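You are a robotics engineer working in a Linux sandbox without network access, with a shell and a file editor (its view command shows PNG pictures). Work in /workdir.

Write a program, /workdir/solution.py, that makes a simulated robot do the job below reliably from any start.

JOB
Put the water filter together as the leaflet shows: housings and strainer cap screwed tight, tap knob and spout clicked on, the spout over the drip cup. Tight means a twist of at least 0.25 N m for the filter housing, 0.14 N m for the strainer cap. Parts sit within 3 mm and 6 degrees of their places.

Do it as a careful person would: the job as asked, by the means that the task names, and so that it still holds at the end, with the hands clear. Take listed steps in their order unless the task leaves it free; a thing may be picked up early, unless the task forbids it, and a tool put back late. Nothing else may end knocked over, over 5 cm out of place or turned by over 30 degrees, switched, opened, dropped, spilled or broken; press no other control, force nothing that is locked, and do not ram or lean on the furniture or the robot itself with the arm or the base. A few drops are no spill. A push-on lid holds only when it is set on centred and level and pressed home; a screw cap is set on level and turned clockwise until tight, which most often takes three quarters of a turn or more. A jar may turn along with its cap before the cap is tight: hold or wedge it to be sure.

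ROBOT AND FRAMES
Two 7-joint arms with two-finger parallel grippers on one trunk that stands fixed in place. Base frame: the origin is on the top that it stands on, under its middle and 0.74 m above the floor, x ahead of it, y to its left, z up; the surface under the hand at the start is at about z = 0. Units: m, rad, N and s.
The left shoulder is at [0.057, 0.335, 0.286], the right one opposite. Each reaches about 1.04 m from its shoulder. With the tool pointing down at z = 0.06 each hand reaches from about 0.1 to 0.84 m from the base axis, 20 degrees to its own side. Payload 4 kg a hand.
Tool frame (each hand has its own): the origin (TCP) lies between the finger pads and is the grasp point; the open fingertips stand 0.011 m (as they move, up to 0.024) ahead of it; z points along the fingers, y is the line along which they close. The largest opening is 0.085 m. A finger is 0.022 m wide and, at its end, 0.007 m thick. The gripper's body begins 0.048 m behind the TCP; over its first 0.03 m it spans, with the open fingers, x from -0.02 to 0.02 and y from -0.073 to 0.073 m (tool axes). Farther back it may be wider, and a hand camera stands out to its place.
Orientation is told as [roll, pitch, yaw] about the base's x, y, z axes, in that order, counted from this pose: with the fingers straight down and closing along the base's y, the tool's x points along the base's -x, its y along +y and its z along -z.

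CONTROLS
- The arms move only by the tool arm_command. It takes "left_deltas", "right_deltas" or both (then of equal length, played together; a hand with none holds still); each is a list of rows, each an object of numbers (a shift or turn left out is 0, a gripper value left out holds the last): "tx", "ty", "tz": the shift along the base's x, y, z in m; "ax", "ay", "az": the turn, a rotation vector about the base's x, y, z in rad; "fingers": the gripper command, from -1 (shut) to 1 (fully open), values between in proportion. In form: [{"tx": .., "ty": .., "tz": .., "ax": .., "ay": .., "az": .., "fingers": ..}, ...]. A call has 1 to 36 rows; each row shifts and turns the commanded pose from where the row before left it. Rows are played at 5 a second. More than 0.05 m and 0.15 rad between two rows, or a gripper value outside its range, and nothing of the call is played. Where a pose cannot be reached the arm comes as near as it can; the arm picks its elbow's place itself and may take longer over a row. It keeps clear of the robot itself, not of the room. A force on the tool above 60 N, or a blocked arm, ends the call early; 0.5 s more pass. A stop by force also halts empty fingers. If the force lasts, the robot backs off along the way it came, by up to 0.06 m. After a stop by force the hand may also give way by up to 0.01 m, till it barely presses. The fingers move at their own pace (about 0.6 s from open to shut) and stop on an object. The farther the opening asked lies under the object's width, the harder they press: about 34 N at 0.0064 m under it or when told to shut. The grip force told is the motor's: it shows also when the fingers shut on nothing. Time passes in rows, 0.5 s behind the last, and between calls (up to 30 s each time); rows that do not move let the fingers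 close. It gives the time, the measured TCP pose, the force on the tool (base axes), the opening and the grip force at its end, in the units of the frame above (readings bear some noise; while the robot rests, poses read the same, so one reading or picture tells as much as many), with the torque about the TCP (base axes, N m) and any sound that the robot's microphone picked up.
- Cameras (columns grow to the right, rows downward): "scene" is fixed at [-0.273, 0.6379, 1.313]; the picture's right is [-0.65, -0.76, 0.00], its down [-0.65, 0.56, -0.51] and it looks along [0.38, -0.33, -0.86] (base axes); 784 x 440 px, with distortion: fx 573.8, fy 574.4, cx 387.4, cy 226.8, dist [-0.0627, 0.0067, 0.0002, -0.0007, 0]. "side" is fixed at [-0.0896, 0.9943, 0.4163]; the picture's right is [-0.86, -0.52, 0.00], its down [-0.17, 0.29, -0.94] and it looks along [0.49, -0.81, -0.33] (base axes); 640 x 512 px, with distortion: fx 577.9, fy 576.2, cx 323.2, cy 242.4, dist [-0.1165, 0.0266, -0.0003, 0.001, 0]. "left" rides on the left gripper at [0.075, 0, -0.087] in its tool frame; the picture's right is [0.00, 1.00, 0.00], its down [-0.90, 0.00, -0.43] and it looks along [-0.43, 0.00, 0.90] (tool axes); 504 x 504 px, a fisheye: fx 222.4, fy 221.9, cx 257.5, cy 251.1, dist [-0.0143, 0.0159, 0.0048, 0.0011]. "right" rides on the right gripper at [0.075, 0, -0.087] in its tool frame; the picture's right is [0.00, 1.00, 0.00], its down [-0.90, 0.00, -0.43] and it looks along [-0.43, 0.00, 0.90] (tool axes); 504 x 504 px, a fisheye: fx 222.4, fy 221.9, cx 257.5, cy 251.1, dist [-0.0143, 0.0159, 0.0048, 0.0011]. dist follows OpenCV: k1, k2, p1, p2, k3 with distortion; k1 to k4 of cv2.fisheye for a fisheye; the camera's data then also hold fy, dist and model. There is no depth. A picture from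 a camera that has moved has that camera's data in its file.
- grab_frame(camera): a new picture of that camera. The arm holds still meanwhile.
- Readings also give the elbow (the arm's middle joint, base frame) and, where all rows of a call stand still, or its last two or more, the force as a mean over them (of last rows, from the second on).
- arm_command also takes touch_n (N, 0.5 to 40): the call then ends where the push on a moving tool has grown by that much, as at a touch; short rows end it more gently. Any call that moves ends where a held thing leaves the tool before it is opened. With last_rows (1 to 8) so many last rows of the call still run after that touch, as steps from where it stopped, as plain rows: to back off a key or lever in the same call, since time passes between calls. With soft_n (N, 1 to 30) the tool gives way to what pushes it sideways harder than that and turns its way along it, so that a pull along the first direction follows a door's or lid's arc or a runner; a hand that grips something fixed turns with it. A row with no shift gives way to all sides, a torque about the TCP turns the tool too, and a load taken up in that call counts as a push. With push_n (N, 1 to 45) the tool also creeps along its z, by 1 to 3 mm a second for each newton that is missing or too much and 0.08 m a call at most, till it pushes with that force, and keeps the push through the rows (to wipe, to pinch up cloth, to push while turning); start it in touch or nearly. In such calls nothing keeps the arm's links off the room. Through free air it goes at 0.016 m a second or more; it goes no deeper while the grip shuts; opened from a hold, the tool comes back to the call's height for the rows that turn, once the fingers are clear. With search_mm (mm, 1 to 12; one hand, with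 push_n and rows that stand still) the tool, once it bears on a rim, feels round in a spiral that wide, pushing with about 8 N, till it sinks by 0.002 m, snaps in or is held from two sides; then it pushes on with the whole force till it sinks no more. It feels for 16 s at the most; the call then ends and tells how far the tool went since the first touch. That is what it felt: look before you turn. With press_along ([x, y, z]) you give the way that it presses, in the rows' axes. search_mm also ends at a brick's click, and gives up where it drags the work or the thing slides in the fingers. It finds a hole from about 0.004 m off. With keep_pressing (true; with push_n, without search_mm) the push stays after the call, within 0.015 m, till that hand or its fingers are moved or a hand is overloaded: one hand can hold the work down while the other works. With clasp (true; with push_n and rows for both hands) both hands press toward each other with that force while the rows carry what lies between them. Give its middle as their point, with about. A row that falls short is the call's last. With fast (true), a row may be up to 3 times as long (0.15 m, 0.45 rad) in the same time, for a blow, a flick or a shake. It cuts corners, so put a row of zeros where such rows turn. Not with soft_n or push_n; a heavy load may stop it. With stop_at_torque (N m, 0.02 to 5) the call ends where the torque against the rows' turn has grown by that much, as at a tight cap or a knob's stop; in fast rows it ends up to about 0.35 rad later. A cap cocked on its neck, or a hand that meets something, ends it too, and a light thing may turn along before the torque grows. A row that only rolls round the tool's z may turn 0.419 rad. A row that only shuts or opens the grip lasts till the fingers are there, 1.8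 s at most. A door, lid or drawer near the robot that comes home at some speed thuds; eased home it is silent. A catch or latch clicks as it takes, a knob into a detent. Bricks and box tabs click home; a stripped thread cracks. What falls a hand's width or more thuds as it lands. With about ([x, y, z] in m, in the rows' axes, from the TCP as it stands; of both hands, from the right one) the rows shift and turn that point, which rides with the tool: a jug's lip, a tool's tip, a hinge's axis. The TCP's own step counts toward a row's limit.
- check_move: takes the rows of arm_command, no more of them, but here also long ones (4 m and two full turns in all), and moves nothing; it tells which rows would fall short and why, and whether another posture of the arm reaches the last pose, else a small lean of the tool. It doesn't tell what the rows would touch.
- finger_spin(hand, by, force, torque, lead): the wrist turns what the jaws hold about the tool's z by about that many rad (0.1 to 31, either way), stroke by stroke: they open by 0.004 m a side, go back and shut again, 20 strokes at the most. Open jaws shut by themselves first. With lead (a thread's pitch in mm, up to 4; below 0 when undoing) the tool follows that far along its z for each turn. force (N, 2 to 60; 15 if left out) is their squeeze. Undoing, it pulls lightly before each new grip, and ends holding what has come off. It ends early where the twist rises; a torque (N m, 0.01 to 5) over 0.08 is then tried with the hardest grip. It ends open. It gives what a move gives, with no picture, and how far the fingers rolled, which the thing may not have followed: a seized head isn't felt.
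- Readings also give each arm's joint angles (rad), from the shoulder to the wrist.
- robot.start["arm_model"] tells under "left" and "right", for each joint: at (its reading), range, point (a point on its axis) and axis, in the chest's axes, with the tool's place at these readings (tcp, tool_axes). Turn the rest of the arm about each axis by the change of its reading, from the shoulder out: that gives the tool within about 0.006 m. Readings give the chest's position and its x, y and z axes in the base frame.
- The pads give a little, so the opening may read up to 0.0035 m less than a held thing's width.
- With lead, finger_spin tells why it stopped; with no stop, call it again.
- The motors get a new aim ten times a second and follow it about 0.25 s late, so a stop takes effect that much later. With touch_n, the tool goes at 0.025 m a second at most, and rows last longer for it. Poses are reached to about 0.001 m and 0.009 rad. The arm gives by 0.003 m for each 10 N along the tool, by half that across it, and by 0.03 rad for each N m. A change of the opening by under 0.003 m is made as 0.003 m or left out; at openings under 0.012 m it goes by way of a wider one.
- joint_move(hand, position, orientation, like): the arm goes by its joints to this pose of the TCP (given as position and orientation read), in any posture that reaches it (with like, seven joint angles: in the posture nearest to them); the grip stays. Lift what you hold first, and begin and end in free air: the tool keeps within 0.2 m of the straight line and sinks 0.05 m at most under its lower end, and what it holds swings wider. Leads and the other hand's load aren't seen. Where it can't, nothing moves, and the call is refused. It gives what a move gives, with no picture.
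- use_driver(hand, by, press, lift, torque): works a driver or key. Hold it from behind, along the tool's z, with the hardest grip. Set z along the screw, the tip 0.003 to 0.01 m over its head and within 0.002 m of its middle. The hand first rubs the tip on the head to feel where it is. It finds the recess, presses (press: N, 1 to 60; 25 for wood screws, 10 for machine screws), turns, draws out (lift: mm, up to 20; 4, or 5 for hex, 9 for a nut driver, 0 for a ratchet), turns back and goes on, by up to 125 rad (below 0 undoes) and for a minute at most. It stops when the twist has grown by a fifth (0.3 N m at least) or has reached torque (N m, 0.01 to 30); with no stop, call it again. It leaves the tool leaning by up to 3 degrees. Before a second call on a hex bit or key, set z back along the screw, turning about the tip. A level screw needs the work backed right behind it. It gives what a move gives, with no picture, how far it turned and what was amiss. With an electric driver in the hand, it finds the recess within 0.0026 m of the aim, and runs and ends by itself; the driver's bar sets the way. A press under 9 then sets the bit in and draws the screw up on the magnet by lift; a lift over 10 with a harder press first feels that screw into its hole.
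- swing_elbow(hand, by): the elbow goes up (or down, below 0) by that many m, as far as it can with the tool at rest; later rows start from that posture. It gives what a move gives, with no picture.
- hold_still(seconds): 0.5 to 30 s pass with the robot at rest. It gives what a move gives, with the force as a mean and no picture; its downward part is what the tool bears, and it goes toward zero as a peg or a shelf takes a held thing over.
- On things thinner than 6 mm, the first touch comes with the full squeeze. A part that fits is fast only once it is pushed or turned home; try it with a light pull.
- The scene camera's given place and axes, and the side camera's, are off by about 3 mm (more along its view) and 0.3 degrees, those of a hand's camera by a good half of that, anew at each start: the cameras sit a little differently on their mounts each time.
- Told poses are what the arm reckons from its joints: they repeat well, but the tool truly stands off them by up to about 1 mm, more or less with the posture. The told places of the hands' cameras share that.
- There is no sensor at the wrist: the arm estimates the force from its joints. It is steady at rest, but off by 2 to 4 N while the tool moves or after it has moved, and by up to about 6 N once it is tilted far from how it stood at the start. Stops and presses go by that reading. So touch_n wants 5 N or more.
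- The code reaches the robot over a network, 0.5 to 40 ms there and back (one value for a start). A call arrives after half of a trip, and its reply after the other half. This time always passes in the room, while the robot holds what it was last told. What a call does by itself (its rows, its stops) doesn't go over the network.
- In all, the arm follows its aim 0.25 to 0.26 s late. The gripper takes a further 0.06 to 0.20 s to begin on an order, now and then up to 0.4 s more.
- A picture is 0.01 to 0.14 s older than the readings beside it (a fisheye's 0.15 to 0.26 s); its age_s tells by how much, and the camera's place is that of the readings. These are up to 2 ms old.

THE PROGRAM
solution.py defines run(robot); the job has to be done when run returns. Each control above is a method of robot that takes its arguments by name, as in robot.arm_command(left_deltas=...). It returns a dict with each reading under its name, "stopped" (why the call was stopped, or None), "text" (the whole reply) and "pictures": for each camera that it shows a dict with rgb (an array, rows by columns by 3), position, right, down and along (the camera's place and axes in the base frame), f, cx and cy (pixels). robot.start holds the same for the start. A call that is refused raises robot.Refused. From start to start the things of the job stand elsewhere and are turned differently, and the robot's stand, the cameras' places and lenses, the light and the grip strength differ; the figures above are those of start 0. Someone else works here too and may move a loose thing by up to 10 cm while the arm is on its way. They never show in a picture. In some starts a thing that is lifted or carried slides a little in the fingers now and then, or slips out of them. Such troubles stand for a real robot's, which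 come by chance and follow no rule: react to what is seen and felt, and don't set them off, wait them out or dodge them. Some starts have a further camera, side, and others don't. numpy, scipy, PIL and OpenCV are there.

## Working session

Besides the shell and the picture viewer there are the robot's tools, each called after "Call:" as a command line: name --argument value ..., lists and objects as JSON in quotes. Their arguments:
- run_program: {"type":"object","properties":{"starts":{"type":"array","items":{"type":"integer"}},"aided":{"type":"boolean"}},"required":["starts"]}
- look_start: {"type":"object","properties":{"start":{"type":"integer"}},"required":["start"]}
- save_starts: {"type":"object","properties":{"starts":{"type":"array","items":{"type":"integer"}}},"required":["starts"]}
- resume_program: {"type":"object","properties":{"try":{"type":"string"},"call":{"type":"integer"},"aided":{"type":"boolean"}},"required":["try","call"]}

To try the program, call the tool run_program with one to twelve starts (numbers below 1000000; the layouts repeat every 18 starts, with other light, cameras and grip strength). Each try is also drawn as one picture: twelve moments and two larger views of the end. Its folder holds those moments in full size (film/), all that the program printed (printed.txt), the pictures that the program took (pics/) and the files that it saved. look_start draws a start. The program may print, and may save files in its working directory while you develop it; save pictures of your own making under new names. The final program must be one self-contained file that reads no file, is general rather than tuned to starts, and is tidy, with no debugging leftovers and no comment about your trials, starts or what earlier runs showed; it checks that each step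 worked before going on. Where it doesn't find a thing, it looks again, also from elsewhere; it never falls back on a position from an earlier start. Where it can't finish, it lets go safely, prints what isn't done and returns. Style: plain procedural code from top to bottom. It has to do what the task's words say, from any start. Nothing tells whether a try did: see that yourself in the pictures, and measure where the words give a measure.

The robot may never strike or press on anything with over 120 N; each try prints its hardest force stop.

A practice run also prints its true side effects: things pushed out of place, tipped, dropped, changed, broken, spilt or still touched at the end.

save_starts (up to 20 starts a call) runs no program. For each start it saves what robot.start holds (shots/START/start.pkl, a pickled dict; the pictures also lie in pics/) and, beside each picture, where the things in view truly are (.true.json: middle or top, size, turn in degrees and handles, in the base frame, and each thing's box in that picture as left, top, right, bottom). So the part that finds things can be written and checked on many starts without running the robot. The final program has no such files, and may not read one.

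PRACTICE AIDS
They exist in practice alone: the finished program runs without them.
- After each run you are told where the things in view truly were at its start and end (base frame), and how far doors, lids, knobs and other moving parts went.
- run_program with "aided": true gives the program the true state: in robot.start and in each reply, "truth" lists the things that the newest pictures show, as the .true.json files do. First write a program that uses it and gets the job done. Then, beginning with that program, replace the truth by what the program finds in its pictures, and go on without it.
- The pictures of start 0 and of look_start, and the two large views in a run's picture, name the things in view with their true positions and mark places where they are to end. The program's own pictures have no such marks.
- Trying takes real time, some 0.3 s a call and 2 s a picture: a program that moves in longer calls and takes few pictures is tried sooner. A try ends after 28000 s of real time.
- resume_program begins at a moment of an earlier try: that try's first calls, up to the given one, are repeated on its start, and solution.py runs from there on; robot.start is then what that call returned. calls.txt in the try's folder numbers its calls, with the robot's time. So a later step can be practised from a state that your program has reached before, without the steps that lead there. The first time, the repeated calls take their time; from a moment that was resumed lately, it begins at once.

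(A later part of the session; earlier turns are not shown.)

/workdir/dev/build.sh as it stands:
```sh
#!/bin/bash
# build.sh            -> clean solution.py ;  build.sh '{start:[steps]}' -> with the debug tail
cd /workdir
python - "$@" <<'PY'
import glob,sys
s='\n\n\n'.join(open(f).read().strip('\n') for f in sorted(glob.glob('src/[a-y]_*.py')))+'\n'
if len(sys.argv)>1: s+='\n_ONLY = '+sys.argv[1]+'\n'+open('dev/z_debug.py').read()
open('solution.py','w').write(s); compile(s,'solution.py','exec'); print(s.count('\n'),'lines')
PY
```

```bash
cd /workdir; cat src/h_look.py
```

```text
# ---------------------------------------------------------------- keeping track of things

# Places and headings of the left hand for looking over the table; the right hand mirrors them.
LOOKOUTS = [[(.35, .15, .33, -1.57), (.24, .08, .33, -2.6), (.5, .1, .35, 0),
             (.48, .38, .35, .3), (.33, .4, .33, 1.57), (.16, .46, .42, 2.9)],
            [(.3, .42, .33, 2.2), (.45, .4, .33, 1), (.42, .25, .33, -.5), (.3, .02, .33, -1.2), (.2, .15, .33, -2.9)]]
# The plainest parts are sought first, so that the others are not mistaken for them.
SEARCH_ORDER = ('carbon cartridge', 'mineral cartridge', 'knob', 'ring', 'cap', 'spout',
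                'sediment cartridge', 'housing', 'cup', 'strainer')


def lookouts(hand, tour):
    side = W['arm'][hand]['side']
    return [pose((x, side * y, z), spin(Z, np.pi + side * heading) @ DOWN) for x, y, z, heading in LOOKOUTS[tour]]


def look_around(hand, place):
    """Pictures of one place from three sides, taken by turning the hand about its own axis as near to it as is safe."""
    shoulder = W['arm'][hand]['shoulder'] * (1, 1, 0)
    balls = np.vstack([finger_balls(OPEN), hand_balls(OPEN), *load_balls(hand)])
    for inward, height in itertools.product((0, .06, .12, .18), (.2, .26, .33)):
        out = (place + inward * unit((.25, -.1, 0) - place)) * (1, 1, 0) - shoulder
        q = inverse(hand, pose(shoulder + unit(out) * np.clip(np.linalg.norm(out), .27, .6) + height * Z, DOWN))[0]
        goals = np.array([np.r_[q[:6], roll * np.sign(joints(hand)[6] + 1e-6)] for roll in (2.1, 0, -2.1)])
        if clearance(hand, goals, balls, room(load(hand))).min() > .02:
            return [look(hand) for goal in goals if make_way(hand) and travel_by_joints(hand, goal)]
    return []


def forget(things):
    W['things'] = [thing for thing in W['things'] if not any(thing is gone for gone in things)]


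def loose_parts():
    return [thing for thing in W['things'] if thing['kind'] in SEARCH_ORDER and 'seat' not in thing and 'held' not in thing]


def missing(kind):
    return sum(step[0] == kind for step in STEPS) - len(things_of(kind))


def move_base(T):
    W['base']['pose'] = T
    for thing in W['things']:
        if 'seat' in thing:
            thing['pose'] = T @ thing['seat']


def find_base(scan):
    found = find_large('base', scan, circle(120))
    if found and 'base' not in W:
        W['base'] = found[0]
        W['things'] += found
        calibrate(W['base'], STANDING, scan['views'], scan['screens'])
    elif found:
        move_base(found[0]['pose'])
    return bool(found)


def high_side(ring, views):
    """The direction in which the pictures show a ring to have caught on its socket's rim, or None."""
    options, others = [dict(ring, pose=T) for T in ring['pose'] @ HANGING], screens(ring)
    shares = [fit(option, views, (.001, .001, .001, .05, .05, .05), others) for option in options]
    flat = fit(dict(ring), views, (.002, .002, .001, .005, .005, .005), others)
    hangs = max(shares) > max(flat, KINDS['ring']['sure'])
    return -unit(options[np.argmax(shares)]['pose'][:3, 2] * (1, 1, 0)) if hangs else None


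def sits(thing, views):
    """Whether the pictures show a part on its seat and the right way up, as far as they can show it."""
    if 'fast' in thing and (thing['kind'] not in CLICKS or thing.get('heard')):
        return True
    seen, others, views = dict(thing), screens(thing), views_near(views, middle(thing))
    if thing['kind'] == 'strainer':
        return np.median(light_in_neck(views) or [1]) > .52
    views = [view for view in views if in_sight(thing, view, others) > .3]
    if not views:
        return True
    share = fit(seen, views, (.002, .002, .001, .005, .005, .005), others) / KINDS[thing['kind']]['sure']
    flipped = 'mouth' in KINDS[thing['kind']] and right_way_round(seen, views, others) < 0
    hangs = thing['kind'] == 'ring' and high_side(thing, views) is not None
    return share > (.6 if thing['kind'] == 'spout' else .7) and apart(seen['pose'], thing['pose']) < .005 and not (flipped or hangs)


def check_seats(views):
    """Forgets the parts that are no longer on their seats."""
    forget([thing for thing in W['things'] if 'seat' in thing and not sits(thing, views)])


def survey(views=()):
    """Finds everything afresh, and looks from other places and right up to the edges if something stays unseen."""
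    views = list(views)
    for tour, margin in enumerate((.025, -.005)):
        for hand in (W['hand'], other(W['hand'])):
            if width(hand) > .02:
                play(hand, fingers(0))
            views += [look(hand) for T in lookouts(hand, tour) if travel(hand, T)]
            W['hand'] = hand
        if not things_of('leaflet'):
            W['things'] += find_large('leaflet', make_scan(views, (.3, -.5), (.9, .4)), np.arange(-.3, .31, .03))
            W['table'] = find_table(make_scan(views, (-.22, -1), (.86, .86)))
        scan = make_scan(views, W['table'][0] + margin, W['table'][1] - margin)
        if not find_base(scan):
            continue
        forget(things_of('tray'))
        scan['maps'].clear()
        W['things'] += find_large('tray', scan, circle(120)[:60], 2)
        check_seats(views)
        for thing in loose_parts():
            settle(thing, views_near(views, middle(thing)), screens(thing))
            if thing['match'] < KINDS[thing['kind']]['sure']:
                forget([thing])
        for share in (1, .7):
            for kind in SEARCH_ORDER:
                find_parts(kind, scan, missing(kind), share)
        for ring in things_of('ring'):
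            note_rails(ring)
        if not any(missing(kind) for kind in SEARCH_ORDER):
            break


def note_rails(ring):
    """A ring that lies raised on a tray rests on two rails."""
    for tray in things_of('tray'):
        if covers(tray, ring['pose'][:3, 3]) and ring['pose'][2, 3] > .012:
            forget([rails for rails in things_of('rails') if apart(rails['pose'], ring['pose']) < .04])
            W['things'].append(dict(kind='rails', pose=pose((*ring['pose'][:2, 3], 0), tray['pose'][:3, :3])))


def find_again(thing):
    """Seeks a part that is no longer where it was: nearby first, then all over the table."""
    forget([thing])
    place = middle(thing)
    low, high = np.maximum(place[:2] - .19, W['table'][0] + .025), np.minimum(place[:2] + .19, W['table'][1] - .025)
    W['hand'] = min(HANDS, key=lambda hand: np.linalg.norm(place - W['arm'][hand]['shoulder']) + .1 * (hand != W['hand']))
    views = look_around(W['hand'], place)
    if len(views) < 2 or not find_parts(thing['kind'], make_scan(views, low, high), 1, 1):
        survey(views)


def follow_base(view, around, least=.42):
    """Fits the base to a picture, most closely around one place on it; False if it is not where it was."""
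    base = dict(kind='base', pose=on_base(np.eye(4)))
    base['pose'][2, 3], others = 0, screens(W['base'])
    if fit(base, [view], (.01, .01, .0007, .003, .003, .05), others, (7, 5, 3, 2, 2), pose(around)) < least:
        return in_sight(base, view, others) < .12
    move_base(base['pose'])
    return True


def find_base_again(hand):
    views = []
    for T in sorted(lookouts(hand, 0), key=lambda T: apart(T, W['base']['pose']))[:4]:
        views += [look(hand)] if travel(hand, T) else []
    centre = W['base']['pose'][:2, 3]
    return find_base(make_scan(views, centre - .35, centre + .35))


def follow_parts(view, target):
    """Fits the loose parts around the target to a picture, and gives the first that is not where it was.

    A part that was missed here before and then found again from several sides is taken on trust.
    """
    for thing in sorted(loose_parts(), key=lambda thing: apart(thing['pose'], target['pose'])):
        others, seen = screens(thing), dict(thing)
        if thing is target or (apart(thing['pose'], target['pose']) < .16 and in_sight(thing, view, others) > .7):
            settle(seen, [view], others, (7, 5, 3, 2, 2))
            share = seen['match'] / KINDS[thing['kind']]['sure']
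            if share > (.6 if thing is target else .9):
                thing.update(seen)
                if thing['kind'] == 'ring':
                    note_rails(thing)
            elif (share < .3 or thing is target) and not doubts(thing):
                return thing
    return None


def look_from_side(thing, hand):
    """The free hand's picture of the held part, taken across the pads as nearly as there is room for, in a list."""
    free, place = other(hand), middle(thing)
    R = np.array([spin(Z, heading) @ spin(Y, lean) @ spin(Z, roll) @ DOWN
                  for heading, lean, roll in itertools.product(circle(24), (1.3, 1.1, .9), circle(4))])
    T = pose(place - R @ (CAMERA + .26 * Z), R)
    goals, slack = inverse(free, T)
    holder = arm_solids(hand, joints(hand)) + arm_solids(hand, inverse(hand, raised(tool(hand), -.12))[0])
    space = clearance(free, goals, np.vstack([finger_balls(OPEN), hand_balls(OPEN)]), room() + holder).min(1)
    cameras = carry(T, [CAMERA])[:, 0]
    cost = np.abs(goals - joints(free)).max(1) - 4 * np.abs(R[:, :, 2] @ tool(hand)[:3, 1]) - 20 * space
    usable = [i for i in np.argsort(cost) if slack[i] > .1 and space[i] > .02
              and unhidden(place[None], cameras[i], screens(thing) + TRUNK).all()]
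    return [look(free)] if any(travel_by_joints(free, goals[i]) for i in usable[:3]) else []


def follow_load(thing, hand, views):
    """Fits the held part to pictures, and tells whether they show it as it was gripped.

    It may have slid down or swung between the pads, but that has to show clearly.
    """
    T, kind = tool(hand), thing['kind']
    pads, others, sure = backed(T, -.015), screens(thing), KINDS[kind]['sure']
    turns = {'ring': (.1, .05, .05), 'spout': (.03, .03, .05)}.get(kind, (.004, .03, .004))
    thing['pose'] = T @ thing['gripped']
    gripped, shown = core(thing), sum(in_sight(thing, view, others) for view in views) + .01
    options = [(max(.5 * sure, match(thing, views, others)), thing['pose'])]
    downs = unit(-np.array([T[2, :3], thing['gripped'][:3, :3] @ thing['taken from'][2, :3]]) * (1, 0, 1))
    slides = [0 * Z] + [length * down for down in downs[:1 + (downs[0] @ downs[1] < .95)] for length in (.006, .011, .016)]
    for slide, angle in itertools.product(slides, (0, .15, -.15, .35, -.35)):
        slid = dict(thing, pose=shifted(thing['pose'], T[:3, :3] @ slide))
        seen = dict(thing, pose=pads @ pose(R=spin(X if kind == 'ring' else Y, angle)) @ np.linalg.inv(pads) @ slid['pose'])
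        share = fit(seen, views, (.001, .001, .001, *turns), others, (7, 5, 3, 2, 2), pads)
        # A pose gains nothing by hiding the edges that do not match.
        share -= max(0, share - .4 * sure) * max(0, 1 - sum(in_sight(seen, view, others) for view in views) / shown)
        moved = np.linalg.norm(core(seen) - core(slid), axis=1).max()
        options.append((share - (.1 * slide.any() + .3 * moved / (moved + .008)) / len(views) ** 2, seen['pose']))
        if len(options) == 2 and len(views) == 1 and options[1][0] > .9 * sure:
            break
    share, thing['pose'] = max(options, key=lambda option: option[0])
    thing['held'] = np.linalg.inv(T) @ thing['pose']
    return share > .6 * sure and np.linalg.norm(core(thing) - gripped, axis=1).max() < .007


def calibrate_hand(hand):
    """Looks at the base from all round, once for each hand, which shows exactly where its camera sits."""
    if hand in W['calibrated']:
        return
    views, base, before = look_around(hand, W['base']['pose'][:3, 3]), dict(W['base']), dict(W['mount'])
    calibrate(base, (.02, .02, .0003, .005, .005, .1), views, screens(W['base']))
    if len(views) == 3 and match(base, views, screens(W['base'])) > .3:
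        W['calibrated'].add(hand)
    else:
        W['mount'] = before
```

```bash
cd /workdir; cat src/j_job.py; cat dev/z_debug.py
```

```text
# ---------------------------------------------------------------- handling parts

def holds(hand, thing):
    return width(hand) > thing['across'] - .004


def rise(hand):
    line(hand, raised(tool(hand), max(0, HIGH + .024 - tool(hand)[2, 3])))


def withdraw(hand):
    """Draws the open hand back along its fingers and up."""
    T = tool(hand)
    feel(hand, backed(T, .02), force=12)
    line(hand, backed(T, NEAR))
    line(hand, over(T))


def sink(hand, height):
    """Lowers the tool gently until it bears, at most to this height."""
    feel(hand, raised(tool(hand), height - tool(hand)[2, 3]), .002, 6, .006)


def press(hand, force, **options):
    play(hand, [{}] * 6, push_n=force, press_along=[0, 0, -1], **options)


def approach(thing, hand, T, opening=None):
    """Brings the fingers to a part, looking at it on the way; False if that has to be planned anew."""
    calibrate_hand(hand)
    grip, start = np.linalg.inv(thing['pose']) @ T, thing['pose']
    if not travel(hand, over(T)):
        W['failed'].append((hand, T))
        return False
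    W['hand'] = hand
    play(hand, fingers(opening or KINDS[thing['kind']]['opening']))
    for back in (NEAR, 0)[int(apart(over(T), backed(T, NEAR)) < .04):]:
        gone = follow_parts(look(hand), thing)
        T = thing['pose'] @ grip
        changed = thing['pose'][:3, 2] @ start[:3, 2] < .99 or apart(thing['pose'], start) > .015
        if gone or changed or rate(hand, thing, T, .04, opening, .1) == np.inf:
            rise(hand)
            if gone:
                W['gone'].append(gone)
                find_again(gone)
            elif not changed:
                W['failed'].append((hand, T))
            return False
        if back == 0:
            line(hand, backed(T, NEAR), .005)
        if feel(hand, backed(T, back)) > .0025:
            W['failed'].append((hand, T))
            withdraw(hand)
            return False
    return True


def nudge(thing):
    """Pushes or rolls a part out of a tight spot with the shut fingertips; False if there is no way to."""
    plan = plan_nudge(thing)
    if plan is None:
        return False
    hand, T, stroke, rolling = plan
    if approach(thing, hand, T, .001):
        if rolling:
            sink(hand, tool(hand)[2, 3] - .012)
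            play(hand, rows_of(stroke, 0 * Z, .003), push_n=5, press_along=[0, 0, -1])
            # The fingertips leave slowly and square to its surface, or they would set it rolling back.
            line(hand, shifted(tool(hand), .004 * (Z + unit(stroke))), .0005)
        else:
            feel(hand, shifted(tool(hand), stroke), .004, 10)
            line(hand, shifted(tool(hand), -.005 * unit(stroke)))
        feel(hand, raised(tool(hand), .02), force=12)
        withdraw(hand)
        find_again(thing)
    return True


def pick(thing, hand, T, across):
    """Grips a part and lifts it to the height of travel."""
    nominal = np.linalg.inv(T) @ thing['pose']
    if not approach(thing, hand, T):
        return False
    thing['across'], thing['taken from'], T = across, thing['pose'], tool(hand)
    play(hand, fingers(across - .01))
    if holds(hand, thing) and width(hand) < across + .004:
        thing['held'] = thing['gripped'] = np.linalg.inv(T) @ thing['pose']
        thing['held'][1, 3] = nominal[1, 3]
        if feel(hand, raised(T, .025), force=12) < .003 or not holds(hand, thing):
            line(hand, raised(T, lift_of(thing['kind'], thing['pose'])), .02)
            thing.pop('askew', None)
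            return True
        line(hand, T, .005)
        del thing['held']
        if thing['kind'] in CLICKS and any(stands_at(thing, seat) for kind, _, seat in STEPS if kind == thing['kind']):
            thing['fast'] = True
    W['failed'].append((hand, T))
    play(hand, fingers(KINDS[thing['kind']]['opening']))
    withdraw(hand)
    if 'fast' not in thing:
        W['gone'].append(thing)
        find_again(thing)
    return False


def aim(thing, goal, near):
    """The tool's pose that brings the held part to the goal, turned as little as may be from the pose near."""
    options = goal @ turns_of(thing['kind'], 180) @ np.linalg.inv(thing['held'])
    return options[(options[:, :3, :3] * near[:3, :3]).sum((1, 2)).argmax()]


def line_up(thing, hand, goal, seat, again):
    """Carries the held part to just over its goal, or its seat if it has one, and gives the tool's pose for it there, or None."""
    for attempt in range(3):
        goal = goal if seat is None else on_base(seat)
        (cost,), (T,) = rate_site(hand, thing, goal, np.linalg.inv(thing['held'])[None], .3)
        lift = lift_of(thing['kind'], goal)
        if cost == np.inf or not holds(hand, thing):
            return None
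        if not travel(hand, raised(T, lift)):
            W['failed'].append((hand, T))
            continue
        for height, lower in ((lift, .028), (.028, .012)):
            view = look(hand)
            if not holds(hand, thing):
                return None
            if height == lift and (not follow_load(thing, hand, [view]) or thing['kind'] == 'spout' or again or attempt):
                follow_load(thing, hand, look_from_side(thing, hand) + [look(hand)])
            if seat is not None and not follow_base(view, goal[:3, 3], .42 if height == lift and not attempt else .25):
                line(hand, raised(T, lift))
                find_base_again(hand)
                break
            goal = goal if seat is None else on_base(seat)
            before, T = T, aim(thing, goal, T)
            if apart(T, before) > .004 and rate(hand, thing, T, lift, margin=.1) == np.inf:
                line(hand, raised(before, lift))
                break
            line(hand, raised(T, height), .005)
            if lower < .02:
                return T
            if feel(hand, raised(T, lower)) > .003:
                line(hand, raised(T, lift))
                break
    return None


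def set_down(hand, T, beyond, short, search):
    """Lowers the held part from just over T until it bears, feeling for its hole if told to and if it stays too high."""
    height, W['clicked'] = T[2, 3], False
    if feel(hand, raised(T, .006), .004) < .002:
        feel(hand, raised(T, -beyond), .002, 6, beyond + .002)
    if search and tool(hand)[2, 3] > height + short:
        press(hand, 9, search_mm=5)
        sink(hand, height - beyond)
    return tool(hand)[2, 3] < height + short or W['clicked']


def click_home(hand):
    """Presses the held part on, and tells whether it clicked or at least withstands a light pull."""
    for force in (24, 32):
        if not W['clicked']:
            press(hand, force)
    # The first pull only takes the push off.
    return W['clicked'] or all(feel(hand, raised(tool(hand), .008), .001, 8) > .004 for _ in range(2))


def put(thing, hand, goal, seat=None):
    """Sets the held part down, on its way or on its seat, and lets go; False if it is still held or was lost."""
    kind, drop, clicks = thing['kind'], 0, seat is not None and thing['kind'] in CLICKS
    if seat is not None:
        drop = LET_GO.get(kind, 0)
    elif kind == 'spout' and goal[2, 2] > .99 and covers(W['base'], goal[:3, 3]):
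        seat, drop = pose((*SPOUT_SOCKET, .0375), on_base(np.eye(4))[:3, :3].T @ goal[:3, :3]), .003
    for attempt in range(3):
        T = line_up(thing, hand, goal, None if seat is None else raised(seat, drop), attempt > 0)
        if T is None:
            break
        beyond = .016 if seat is None else .012 if kind == 'ring' else 0 if drop else .004
        short = .016 if seat is None else SHORT.get(kind, .008)
        down = set_down(hand, T, beyond, short, seat is not None and kind != 'ring')
        if down and holds(hand, thing) and (not clicks or click_home(hand)):
            thing['pose'] = goal if seat is None else on_base(seat)
            if clicks:
                thing.update(fast=True, heard=W['clicked'])
            del thing['held']
            play(hand, fingers(KINDS[kind]['opening']))
            withdraw(hand)
            return True
        feel(hand, raised(tool(hand), .03), force=15)
        line(hand, raised(T, lift_of(kind, goal)))
    return False


def put_aside(thing, hand):
    """Gets rid of a part that could not be fitted in the grip that it has; if it fell, everything is sought anew."""
    spots = [spot for lying in (False, True) for spot in free_spots(thing, lying, 3)] if holds(hand, thing) else []
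    if any(holds(hand, thing) and put(thing, hand, spot) for spot in spots + [thing['taken from']]):
        return
    let_go(hand)
    survey(look_around(hand, tool(hand)[:3, 3]))


def let_go(hand):
    """Lowers what the hand still holds until it rests on something, and leaves it there."""
    thing = load(hand)
    if thing and holds(hand, thing):
        feel(hand, raised(tool(hand), .02 - tool(hand)[2, 3]), force=6)
        play(hand, fingers(KINDS[thing['kind']]['opening']))
        withdraw(hand)
    forget([thing])
    rise(hand)


def fetch(kind, seat):
    """Brings a part of this kind to its seat or one stage nearer to it; False if no way to is seen.

    One that blocks the seat comes first.
    """
    parts = [thing for thing in loose_parts() if thing['kind'] == kind]
    place = solids_of([dict(kind=kind, pose=on_base(seat))])
    parts = [thing for thing in parts if gap(core(thing), place).min() < min(KINDS[kind]['radius'], .02) + .005] or parts
    plans = [(thing, plan_move(thing, on_base(seat))) for thing in parts]
    plans = [(plan[0], thing, *plan[1:]) for thing, plan in plans if plan]
    if not plans:
        return any(nudge(thing) for thing in parts)
    _, thing, hand, T, across, spot = min(plans, key=lambda plan: plan[0])
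    where = (on_base(seat), seat) if spot is None else (spot,)
    if pick(thing, hand, T, across) and not put(thing, hand, *where):
        put_aside(thing, hand)
    return True


# ---------------------------------------------------------------- making parts fast

def come_over(thing, grip, opening, strokes, across=0 * Z):
    """Brings an open hand over a part on the base, and gives the hand, its pose at the part and its stroke, or None."""
    for attempt in range(3):
        plan = plan_twist(thing, grip, opening, strokes, across)
        if plan is None:
            break
        hand, T, stroke = plan
        calibrate_hand(hand)
        if not travel(hand, over(T)):
            W['failed'].append((hand, T))
            continue
        W['hand'] = hand
        play(hand, fingers(opening))
        view = look(hand)
        if not follow_base(view, thing['pose'][:3, 3], .25 if attempt else .42):
            find_base_again(hand)
            continue
        seen = dict(thing)
        if thing['kind'] in THREADS and fit(seen, [view], (.002, .002, .0005, .003, .003, .003), screens(thing)) < .3:
            break
        T[:2, 3] = seen['pose'][:2, 3]
        line(hand, over(T), .005)
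        return hand, T, stroke
    return None


def unhook(ring, high):
    """Draws the high side of a ring off its socket's rim with one fingertip, and pushes the ring down with both."""
    plan = come_over(ring, backed(pose(.0025 * Z, DOWN), tip(.049)), .049, [5], high)
    if plan:
        hand, T, _ = plan
        feel(hand, shifted(T, .024 * Z - .009 * high))
        sink(hand, T[2, 3] + .012)
        play(hand, [{}] * 3 + rows_of(.01 * high, 0 * Z, .001), push_n=8, press_along=[0, 0, -1])
        feel(hand, raised(T, -.001), .003, 10)
        # The fingers open wide first, or they might take the ring up with them.
        play(hand, rows_of(.003 * Z, 0 * Z, .003) + fingers(.07))
        line(hand, raised(T, .03), .01)
        rise(hand)


def height_of_top(hand, about):
    """Feels with the shut fingertips how high the top of the part under the hand is."""
    play(hand, fingers(0))
    ahead = -(finger_balls(0)[:, :3] @ tool(hand)[2, :3]).min()
    feel(hand, pose((*about[:2], about[2] + .01 + ahead), tool(hand)[:3, :3]))
    sink(hand, about[2] - .004 + ahead)
    height = tool(hand)[2, 3] - ahead
    withdraw(hand)
    return height


def screw(thing):
    """Turns a housing or the cap clockwise, stroke by stroke, and tells whether it is tight."""
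    spec, (pitch, tight), turns = KINDS[thing['kind']], THREADS[thing['kind']], thing.get('turns', 0)
    across, home = 2 * spec['radius'], raised(thing['seat'], -pitch * (TURNS - turns))
    grip = backed(pose((spec['half'] - .018 - pitch * (TURNS - turns)) * Z, DOWN), tip(across))
    plan = come_over(thing, grip, spec['opening'], (160, 125, 90, 60, 40))
    if plan is None:
        return False
    hand, T, stroke = plan
    going, stops, told = feel(hand, raised(T, pitch * (TURNS - turns))) < .003, 0, tool(hand)
    while going and stops < 2 and turns < TURNS + 1.5:
        start = raised(T, pitch * max(0, TURNS - turns))
        line(hand, start, told=told)
        play(hand, fingers(across - .008))
        before, going = tool(hand), abs(width(hand) - across) < .004
        if going:
            sinking = -pitch * np.clip(TURNS - turns, 0, stroke / 2 / np.pi) * Z
            free = play(hand, rows_of(sinking, -stroke * Z, .01), stop_at_torque=tight)
            told = pose(start[:3, 3] + sinking, spin(Z, -stroke) @ start[:3, :3]) if free else tool(hand)
            gained = -turn_between(before[:3, :3], tool(hand)[:3, :3])[2]
            turns, stops = turns + gained / 2 / np.pi, 0 if free else 1 if gained > .6 else stops + 1
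            if gained > 1:
                # The part has swung the hand about the thread's true axis: the next stroke is centred on that.
                R = spin(Z, -gained)[:2, :2]
                T[:2, 3] = np.linalg.solve(np.eye(2) - R, tool(hand)[:2, 3] - R @ before[:2, 3])
        play(hand, fingers(spec['opening']))
    withdraw(hand)
    done = stops >= 2 and abs(turns - TURNS) < .5
    if going and not done:
        # The turns do not add up, so the part's height has to tell how far down its thread it is.
        top = on_base(home)[:3, 3] + spec['half'] * Z
        left = np.clip((height_of_top(hand, top) - top[2]) / pitch, 0, TURNS)
        done, turns = left < 1, TURNS - left
    thing['turns'] = TURNS if done else min(turns, TURNS)
    thing['seat'] = raised(home, pitch * (TURNS - thing['turns']))
    return done


def finish(thing, step):
    """Presses or screws down a part that stands on its seat, and counts the step as done once it is seen to be."""
    kind, _, seat = STEPS[step]
    thing.setdefault('seat', seat)
    move_base(W['base']['pose'])
    if kind in THREADS and screw(thing):
        for part in W['things']:
            if 'seat' in part and np.allclose(part['seat'][:2, 3], seat[:2, 3]):
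                part['fast'] = True
    move_base(W['base']['pose'])
    for tries_left in (2, 1, 0):
        view = look(W['hand'])
        if not follow_base(view, thing['pose'][:3, 3], .33):
            find_base_again(W['hand'])
        high = high_side(thing, [view]) if kind == 'ring' and tries_left else None
        if high is None:
            break
        unhook(thing, high)
    if not sits(thing, [view]):
        find_again(thing)
    elif 'fast' in thing or kind not in THREADS:
        thing['step'] = step


# ---------------------------------------------------------------- the job

def steps_left():
    return sorted(set(range(len(STEPS))) - {thing.get('step') for thing in W['things']})


def advance(step):
    """Does the next thing that a step of the leaflet needs; False if nothing could be tried."""
    kind, _, seat = STEPS[step]
    for thing in things_of(kind):
        upright = (abs(thing['pose'][2, 2]) if 'either_way' in KINDS[kind] else thing['pose'][2, 2]) > .98
        if stands_at(thing, seat) and upright and (kind not in CLICKS or 'fast' in thing):
            finish(thing, step)
            return True
    return fetch(kind, seat)


def assemble():
    """Works through the leaflet, always at the first step that is not done, and looks the filter over at the end."""
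    effort, step = np.zeros(len(STEPS)), None
    while steps_left() and effort.max() < 20:
        if step != steps_left()[0]:
            step, W['failed'] = steps_left()[0], []
        effort[step] += 1
        if not advance(step):
            effort[step] += 5
            W['gone'] += [dict(thing) for thing in loose_parts() if thing['kind'] == STEPS[step][0]]
            survey()
        if not steps_left():
            check_seats(look_around(W['hand'], on_base(pose((*CUP_RING, 0)))[:3, 3]))


def run(robot):
    W.clear()
    W.update(robot=robot, now=robot.start, things=[], gone=[], failed=[], hand='left', calibrated=set(), clicked=False,
             mount={hand: np.eye(4) for hand in HANDS}, table=np.array([(-.1, -.6), (.66, .42)]))
    load_arms(robot.start)
    try:
        for hand in HANDS:
            play(hand, fingers(0) + rows_of(max(0, .33 - tool(hand)[2, 3]) * Z, 0 * Z, .03))
        survey()
        if 'base' in W:
            assemble()
    except robot.Refused as refusal:
        print('The robot refused a move:', refusal)
        let_go(W['hand'])
    for hand in HANDS:
        park(hand)
    left = [STEPS[step][1] for step in steps_left()]
    print('Not fitted: ' + ', '.join(left) if left else 'The water filter is put together.')


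# ================================================================ development only
import os, pickle, re, resource, time, traceback
np.set_printoptions(precision=1, suppress=True, linewidth=200)
_START = int(re.search(r'start(\d+)', os.getcwd()).group(1)) if 'start' in os.getcwd() else -1
_LOG = open('log.txt', 'w')
_D = dict(depth=0, truth=[], n=0, looks=[])
_NAME = {'sealing ring': 'ring', 'filter housing': 'housing', 'mesh strainer': 'strainer', 'strainer cap': 'cap', 'tap knob': 'knob',
         'drip cup': 'cup', 'water filter base': 'base', 'water filter leaflet': 'leaflet'}


def _log(*a):
    _LOG.write('%6.1f %s%s\n' % (W['now']['time'], ' ' * _D['depth'], ' '.join(str(x) for x in a)))
    _LOG.flush()


def _centre(thing):
    T = thing['pose']
    if thing['kind'] == 'base':
        return carry(T, [(0, 0, .029)])[0]
    if thing['kind'] == 'spout':
        return carry(T, [(-.037, 0, .068)])[0]
    return T[:3, 3]


def _err(thing):
    c = _centre(thing)
    same = [t for t in _D['truth'] if _NAME.get(t['name'], t['name']) == thing['kind']]
    tilt = np.degrees(np.arccos(np.clip(abs(thing['pose'][2, 2]), 0, 1)))
    if not same:
        return '%s@%s tilt %.0f' % (thing['kind'][:4], c * 1000, tilt)
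    t = min(same, key=lambda t: np.linalg.norm(c - t['centre']))
    s = '%s@%s err %s tilt %.1f/%s' % (thing['kind'][:4], np.round(c * 1000), (c - t['centre']) * 1000, tilt, t['tilt'])
    if thing['kind'] == 'base':
        s += ' yaw %.1f/%s' % (np.degrees(np.arctan2(thing['pose'][1, 0], thing['pose'][0, 0])), t['yaw'])
    return s


def _short(x):
    if isinstance(x, dict) and 'kind' in x:
        return x['kind'][:4]
    if isinstance(x, dict):
        return 'view'
    if isinstance(x, np.ndarray) and x.shape == (4, 4):
        return '<%s %.0fdeg>' % (np.round(x[:3, 3] * 1000, 1), np.degrees(np.arccos(min(1, abs(x[2, 2])))))
    if isinstance(x, (tuple, list)):
        return '(' + ','.join(_short(y) for y in x[:6]) + ')'
    if isinstance(x, (float, np.floating)):
        return '%.4g' % x
    return str(x)


def _wrap(name, after=None, enter=True):
    inner = globals()[name]

    def outer(*a, **k):
        if enter:
            _log('>' + name, *[_short(x) for x in a])
        _D['depth'] += 1
        t0 = time.process_time()
        try:
            r = inner(*a, **k)
        finally:
            _D['depth'] -= 1
        if name == 'find_parts' and not a[2]:
            return r
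        _log('<' + name, _short(r), after(r, *a) if after else '', '[cpu %.1f]' % (time.process_time() - t0) if time.process_time() - t0 > 1 else '')
        return r
    globals()[name] = outer


_call = call


def call(control, **arguments):
    _D['n'] += 1
    if W['now']['time'] > _ONLY.get('limit', 2000):
        raise TimeoutError('sim time limit')
    try:
        r = _call(control, **arguments)
    except Exception as e:
        _log('#%d' % _D['n'], control, 'REFUSED', e)
        raise
    hand = arguments.get('hand') or ('left' if 'left_deltas' in arguments else 'right')
    now = W['now']
    if control != 'hold_still':
        rows = arguments.get(hand + '_deltas', [])
        extra = {k: v for k, v in arguments.items() if k not in ('hand', 'position', 'orientation', 'like', hand + '_deltas')}
        tot = np.array([sum(row.get(k, 0) for row in rows) for k in ('tx', 'ty', 'tz', 'ax', 'ay', 'az')]) * (1000, 1000, 1000, 57.3, 57.3, 57.3)
        _log('#%d' % _D['n'], control[:5], hand[0], '%dx%s' % (len(rows), tot) if rows else '', extra or '', '->', np.array(now[hand + '_position']) * 1000,
             'F', np.array(now[hand + '_ft_force']), 'Tz %.2f' % now[hand + '_torque'][2], 'w %.1f' % (1000 * width(hand)),
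             'STOP: ' + str(now['stopped']) if now['stopped'] else '', 'HEARD ' + str(now['heard']) if 'heard' in now else '')
    return r


def look(hand):
    call('hold_still', seconds=.5)
    reply = W['robot'].grab_frame(camera=hand)
    _D['n'] += 1
    _D['truth'] = reply.get('truth', [])
    picture = reply['pictures'][hand]
    view = make_view(picture, hand, W['now'])
    view['n'] = len(_D['looks'])
    _log('#%d' % _D['n'], 'LOOK', view['n'], hand[0])
    _D['looks'].append(0)
    state = {k: v for k, v in W.items() if k not in ('robot', 'now')}
    os.makedirs('looks', exist_ok=True)
    pickle.dump((dict(picture, rgb=cv2.imencode('.png', picture['rgb'], [cv2.IMWRITE_PNG_COMPRESSION, 1])[1]), hand,
                 {k: v for k, v in W['now'].items() if k not in ('truth', 'pictures', 'text')}, state, _D['truth']),
                open('looks/%03d.pkl' % view['n'], 'wb'))
    return view


_fit = fit


def fit(*a, **k):
    _D['match'] = _fit(*a, **k)
    return _D['match']


def _things(r, *a):
    return '\n' + '\n'.join('          %s m%.2f' % (_err(t), t.get('match', 0)) for t in W['things'] if t['kind'] not in ('rails', 'ghost')) + '\n table %s' % (W['table'].ravel() * 1000)


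_wrap('survey', _things)
_wrap('follow_base', lambda r, *a: _err(W['base']) + ' m%.2f' % _D['match'], False)
_wrap('follow_parts', lambda r, view, t: _err(t) + ' m%.2f' % t.get('match', 0), False)
_wrap('follow_load', lambda r, t, *a: _err(t) + ' m%.2f' % _D['match'], False)
_wrap('sits', lambda r, t, *a: _err(t) + ' m%.2f' % _D['match'], False)
_wrap('calibrate_hand', lambda r, h: '%s %s %s' % (h in W['calibrated'], W['mount'][h][:3, 3] * 1000, turn_between(np.eye(3), W['mount'][h][:3, :3]) * 1000))
_wrap('high_side', lambda r, t, *a: _err(t), False)
_wrap('plan_move', None, False)
_wrap('route', None, False)
_wrap('plan_nudge', None, False)
_wrap('find_parts', lambda r, *a: ' | '.join(_err(t) + ' m%.2f' % t.get('match', 0) for t in r), False)
_wrap('screw', lambda r, t: 'turns %s' % t.get('turns'))
for _name in ('advance', 'finish', 'nudge', 'pick', 'put', 'put_aside', 'set_down', 'find_again', 'find_base_again', 'unhook', 'check_seats', 'height_of_top', 'click_home', 'let_go', 'look_from_side'):
    _wrap(_name)

_RNG = np.random.default_rng(_START + _ONLY.get('seed', 0))
_D['drops'], _D['when'] = {}, None


def _drop(moment):
    thing = load(W['hand'])
    if thing and _D['when'] == moment:
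        _D['when'] = None
        _log('FORCED DROP', moment, thing['kind'])
        play(W['hand'], fingers(KINDS[thing['kind']]['opening'] + .01))
        play(W['hand'], [{}] * 2 + fingers(0))


_pick, _swing, _look = pick, swing, look


def pick(thing, hand, T, across):
    kind, fake = thing['kind'], np.eye(4)
    _D['inject'] = spin(Z, _RNG.uniform(0, 7)) @ X * _ONLY.get('inject', 0) * (kind == 'ring')
    if _ONLY.get('slide', {}).get(kind, 0) > _D.get('slid', 0):
        pads = pose((0, 0, .015))
        s, a = _RNG.uniform(.004, .014), _RNG.uniform(-.17, .17)
        fake = pads @ pose((0, 0, -s), spin(Y, a)) @ np.linalg.inv(pads)
        _log('FAKE SLIDE %.1f mm %.1f deg' % (1000 * s, np.degrees(a)))
    r = _pick(thing, hand, T @ fake, across)
    if r and fake[2, 3]:
        _D['slid'] = _D.get('slid', 0) + 1
        thing['true grip'] = thing['held']
        thing['held'] = thing['gripped'] = fake @ thing['held']
    if r and _D['drops'].get(kind, 0) < _ONLY.get('drop', {}).get(kind, 0) and not _D.get('owed') == kind:
        _D['drops'][kind] = _D['drops'].get(kind, 0) + 1
        _D['when'] = _RNG.choice(['lift', 'swing', 'look'])
        _drop('lift')
    return r


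_aim = aim


def aim(thing, goal, near):
    return shifted(_aim(thing, goal, near), _D.get('inject', 0))


def swing(hand, goal):
    if load(hand) and _D['when'] == 'swing' and hand == W['hand']:
        _swing(hand, joints(hand) + _RNG.uniform(.3, .8) * (goal - joints(hand)))
        _drop('swing')
        return False
    return _swing(hand, goal)


def look(hand):
    _drop('look')
    return _look(hand)


if _ONLY.get('ghost'):
    KINDS['ghost'] = dict(solids=[*[post(*s, DECK, .147, .027) for s in SOCKETS], post(*NECK, DECK, .073, .018), post(*TAP, DECK, .061, .016),
                                  post(*CUP_RING, DECK, .06, .024)])
    _assemble = assemble

    def assemble():
        W['things'].append(dict(kind='ghost', seat=np.eye(4), fast=True, pose=W['base']['pose'], step=-1))
        _assemble()


_run = run


def run(robot):
    if _START in _ONLY or 'steps' in _ONLY:
        _left = steps_left
        globals()['steps_left'] = lambda: [step for step in _left() if step in _ONLY.get(_START, _ONLY.get('steps'))]
    try:
        _run(robot)
    except TimeoutError:
        print('debug time limit')
    except Exception:
        _log(traceback.format_exc())
        print(traceback.format_exc()[-600:])
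    print('sim %.0f s, cpu %.0f s, %d MB, %d calls' % (W['now']['time'], time.process_time(), resource.getrusage(resource.RUSAGE_SELF).ru_maxrss / 1024, _D['n']))
```

```bash
cd /workdir; cp -r src /tmp/src_029; dev/build.sh "{'limit':2800}"; python -c "import ast;ast.parse(open('solution.py').read())"; wc -l solution.py; df -h /workdir | tail -1; du -sh runs
```

```text
2084 lines
2084 solution.py
/dev/vda        252G   11G   72G  13% /
8.3G	runs
```

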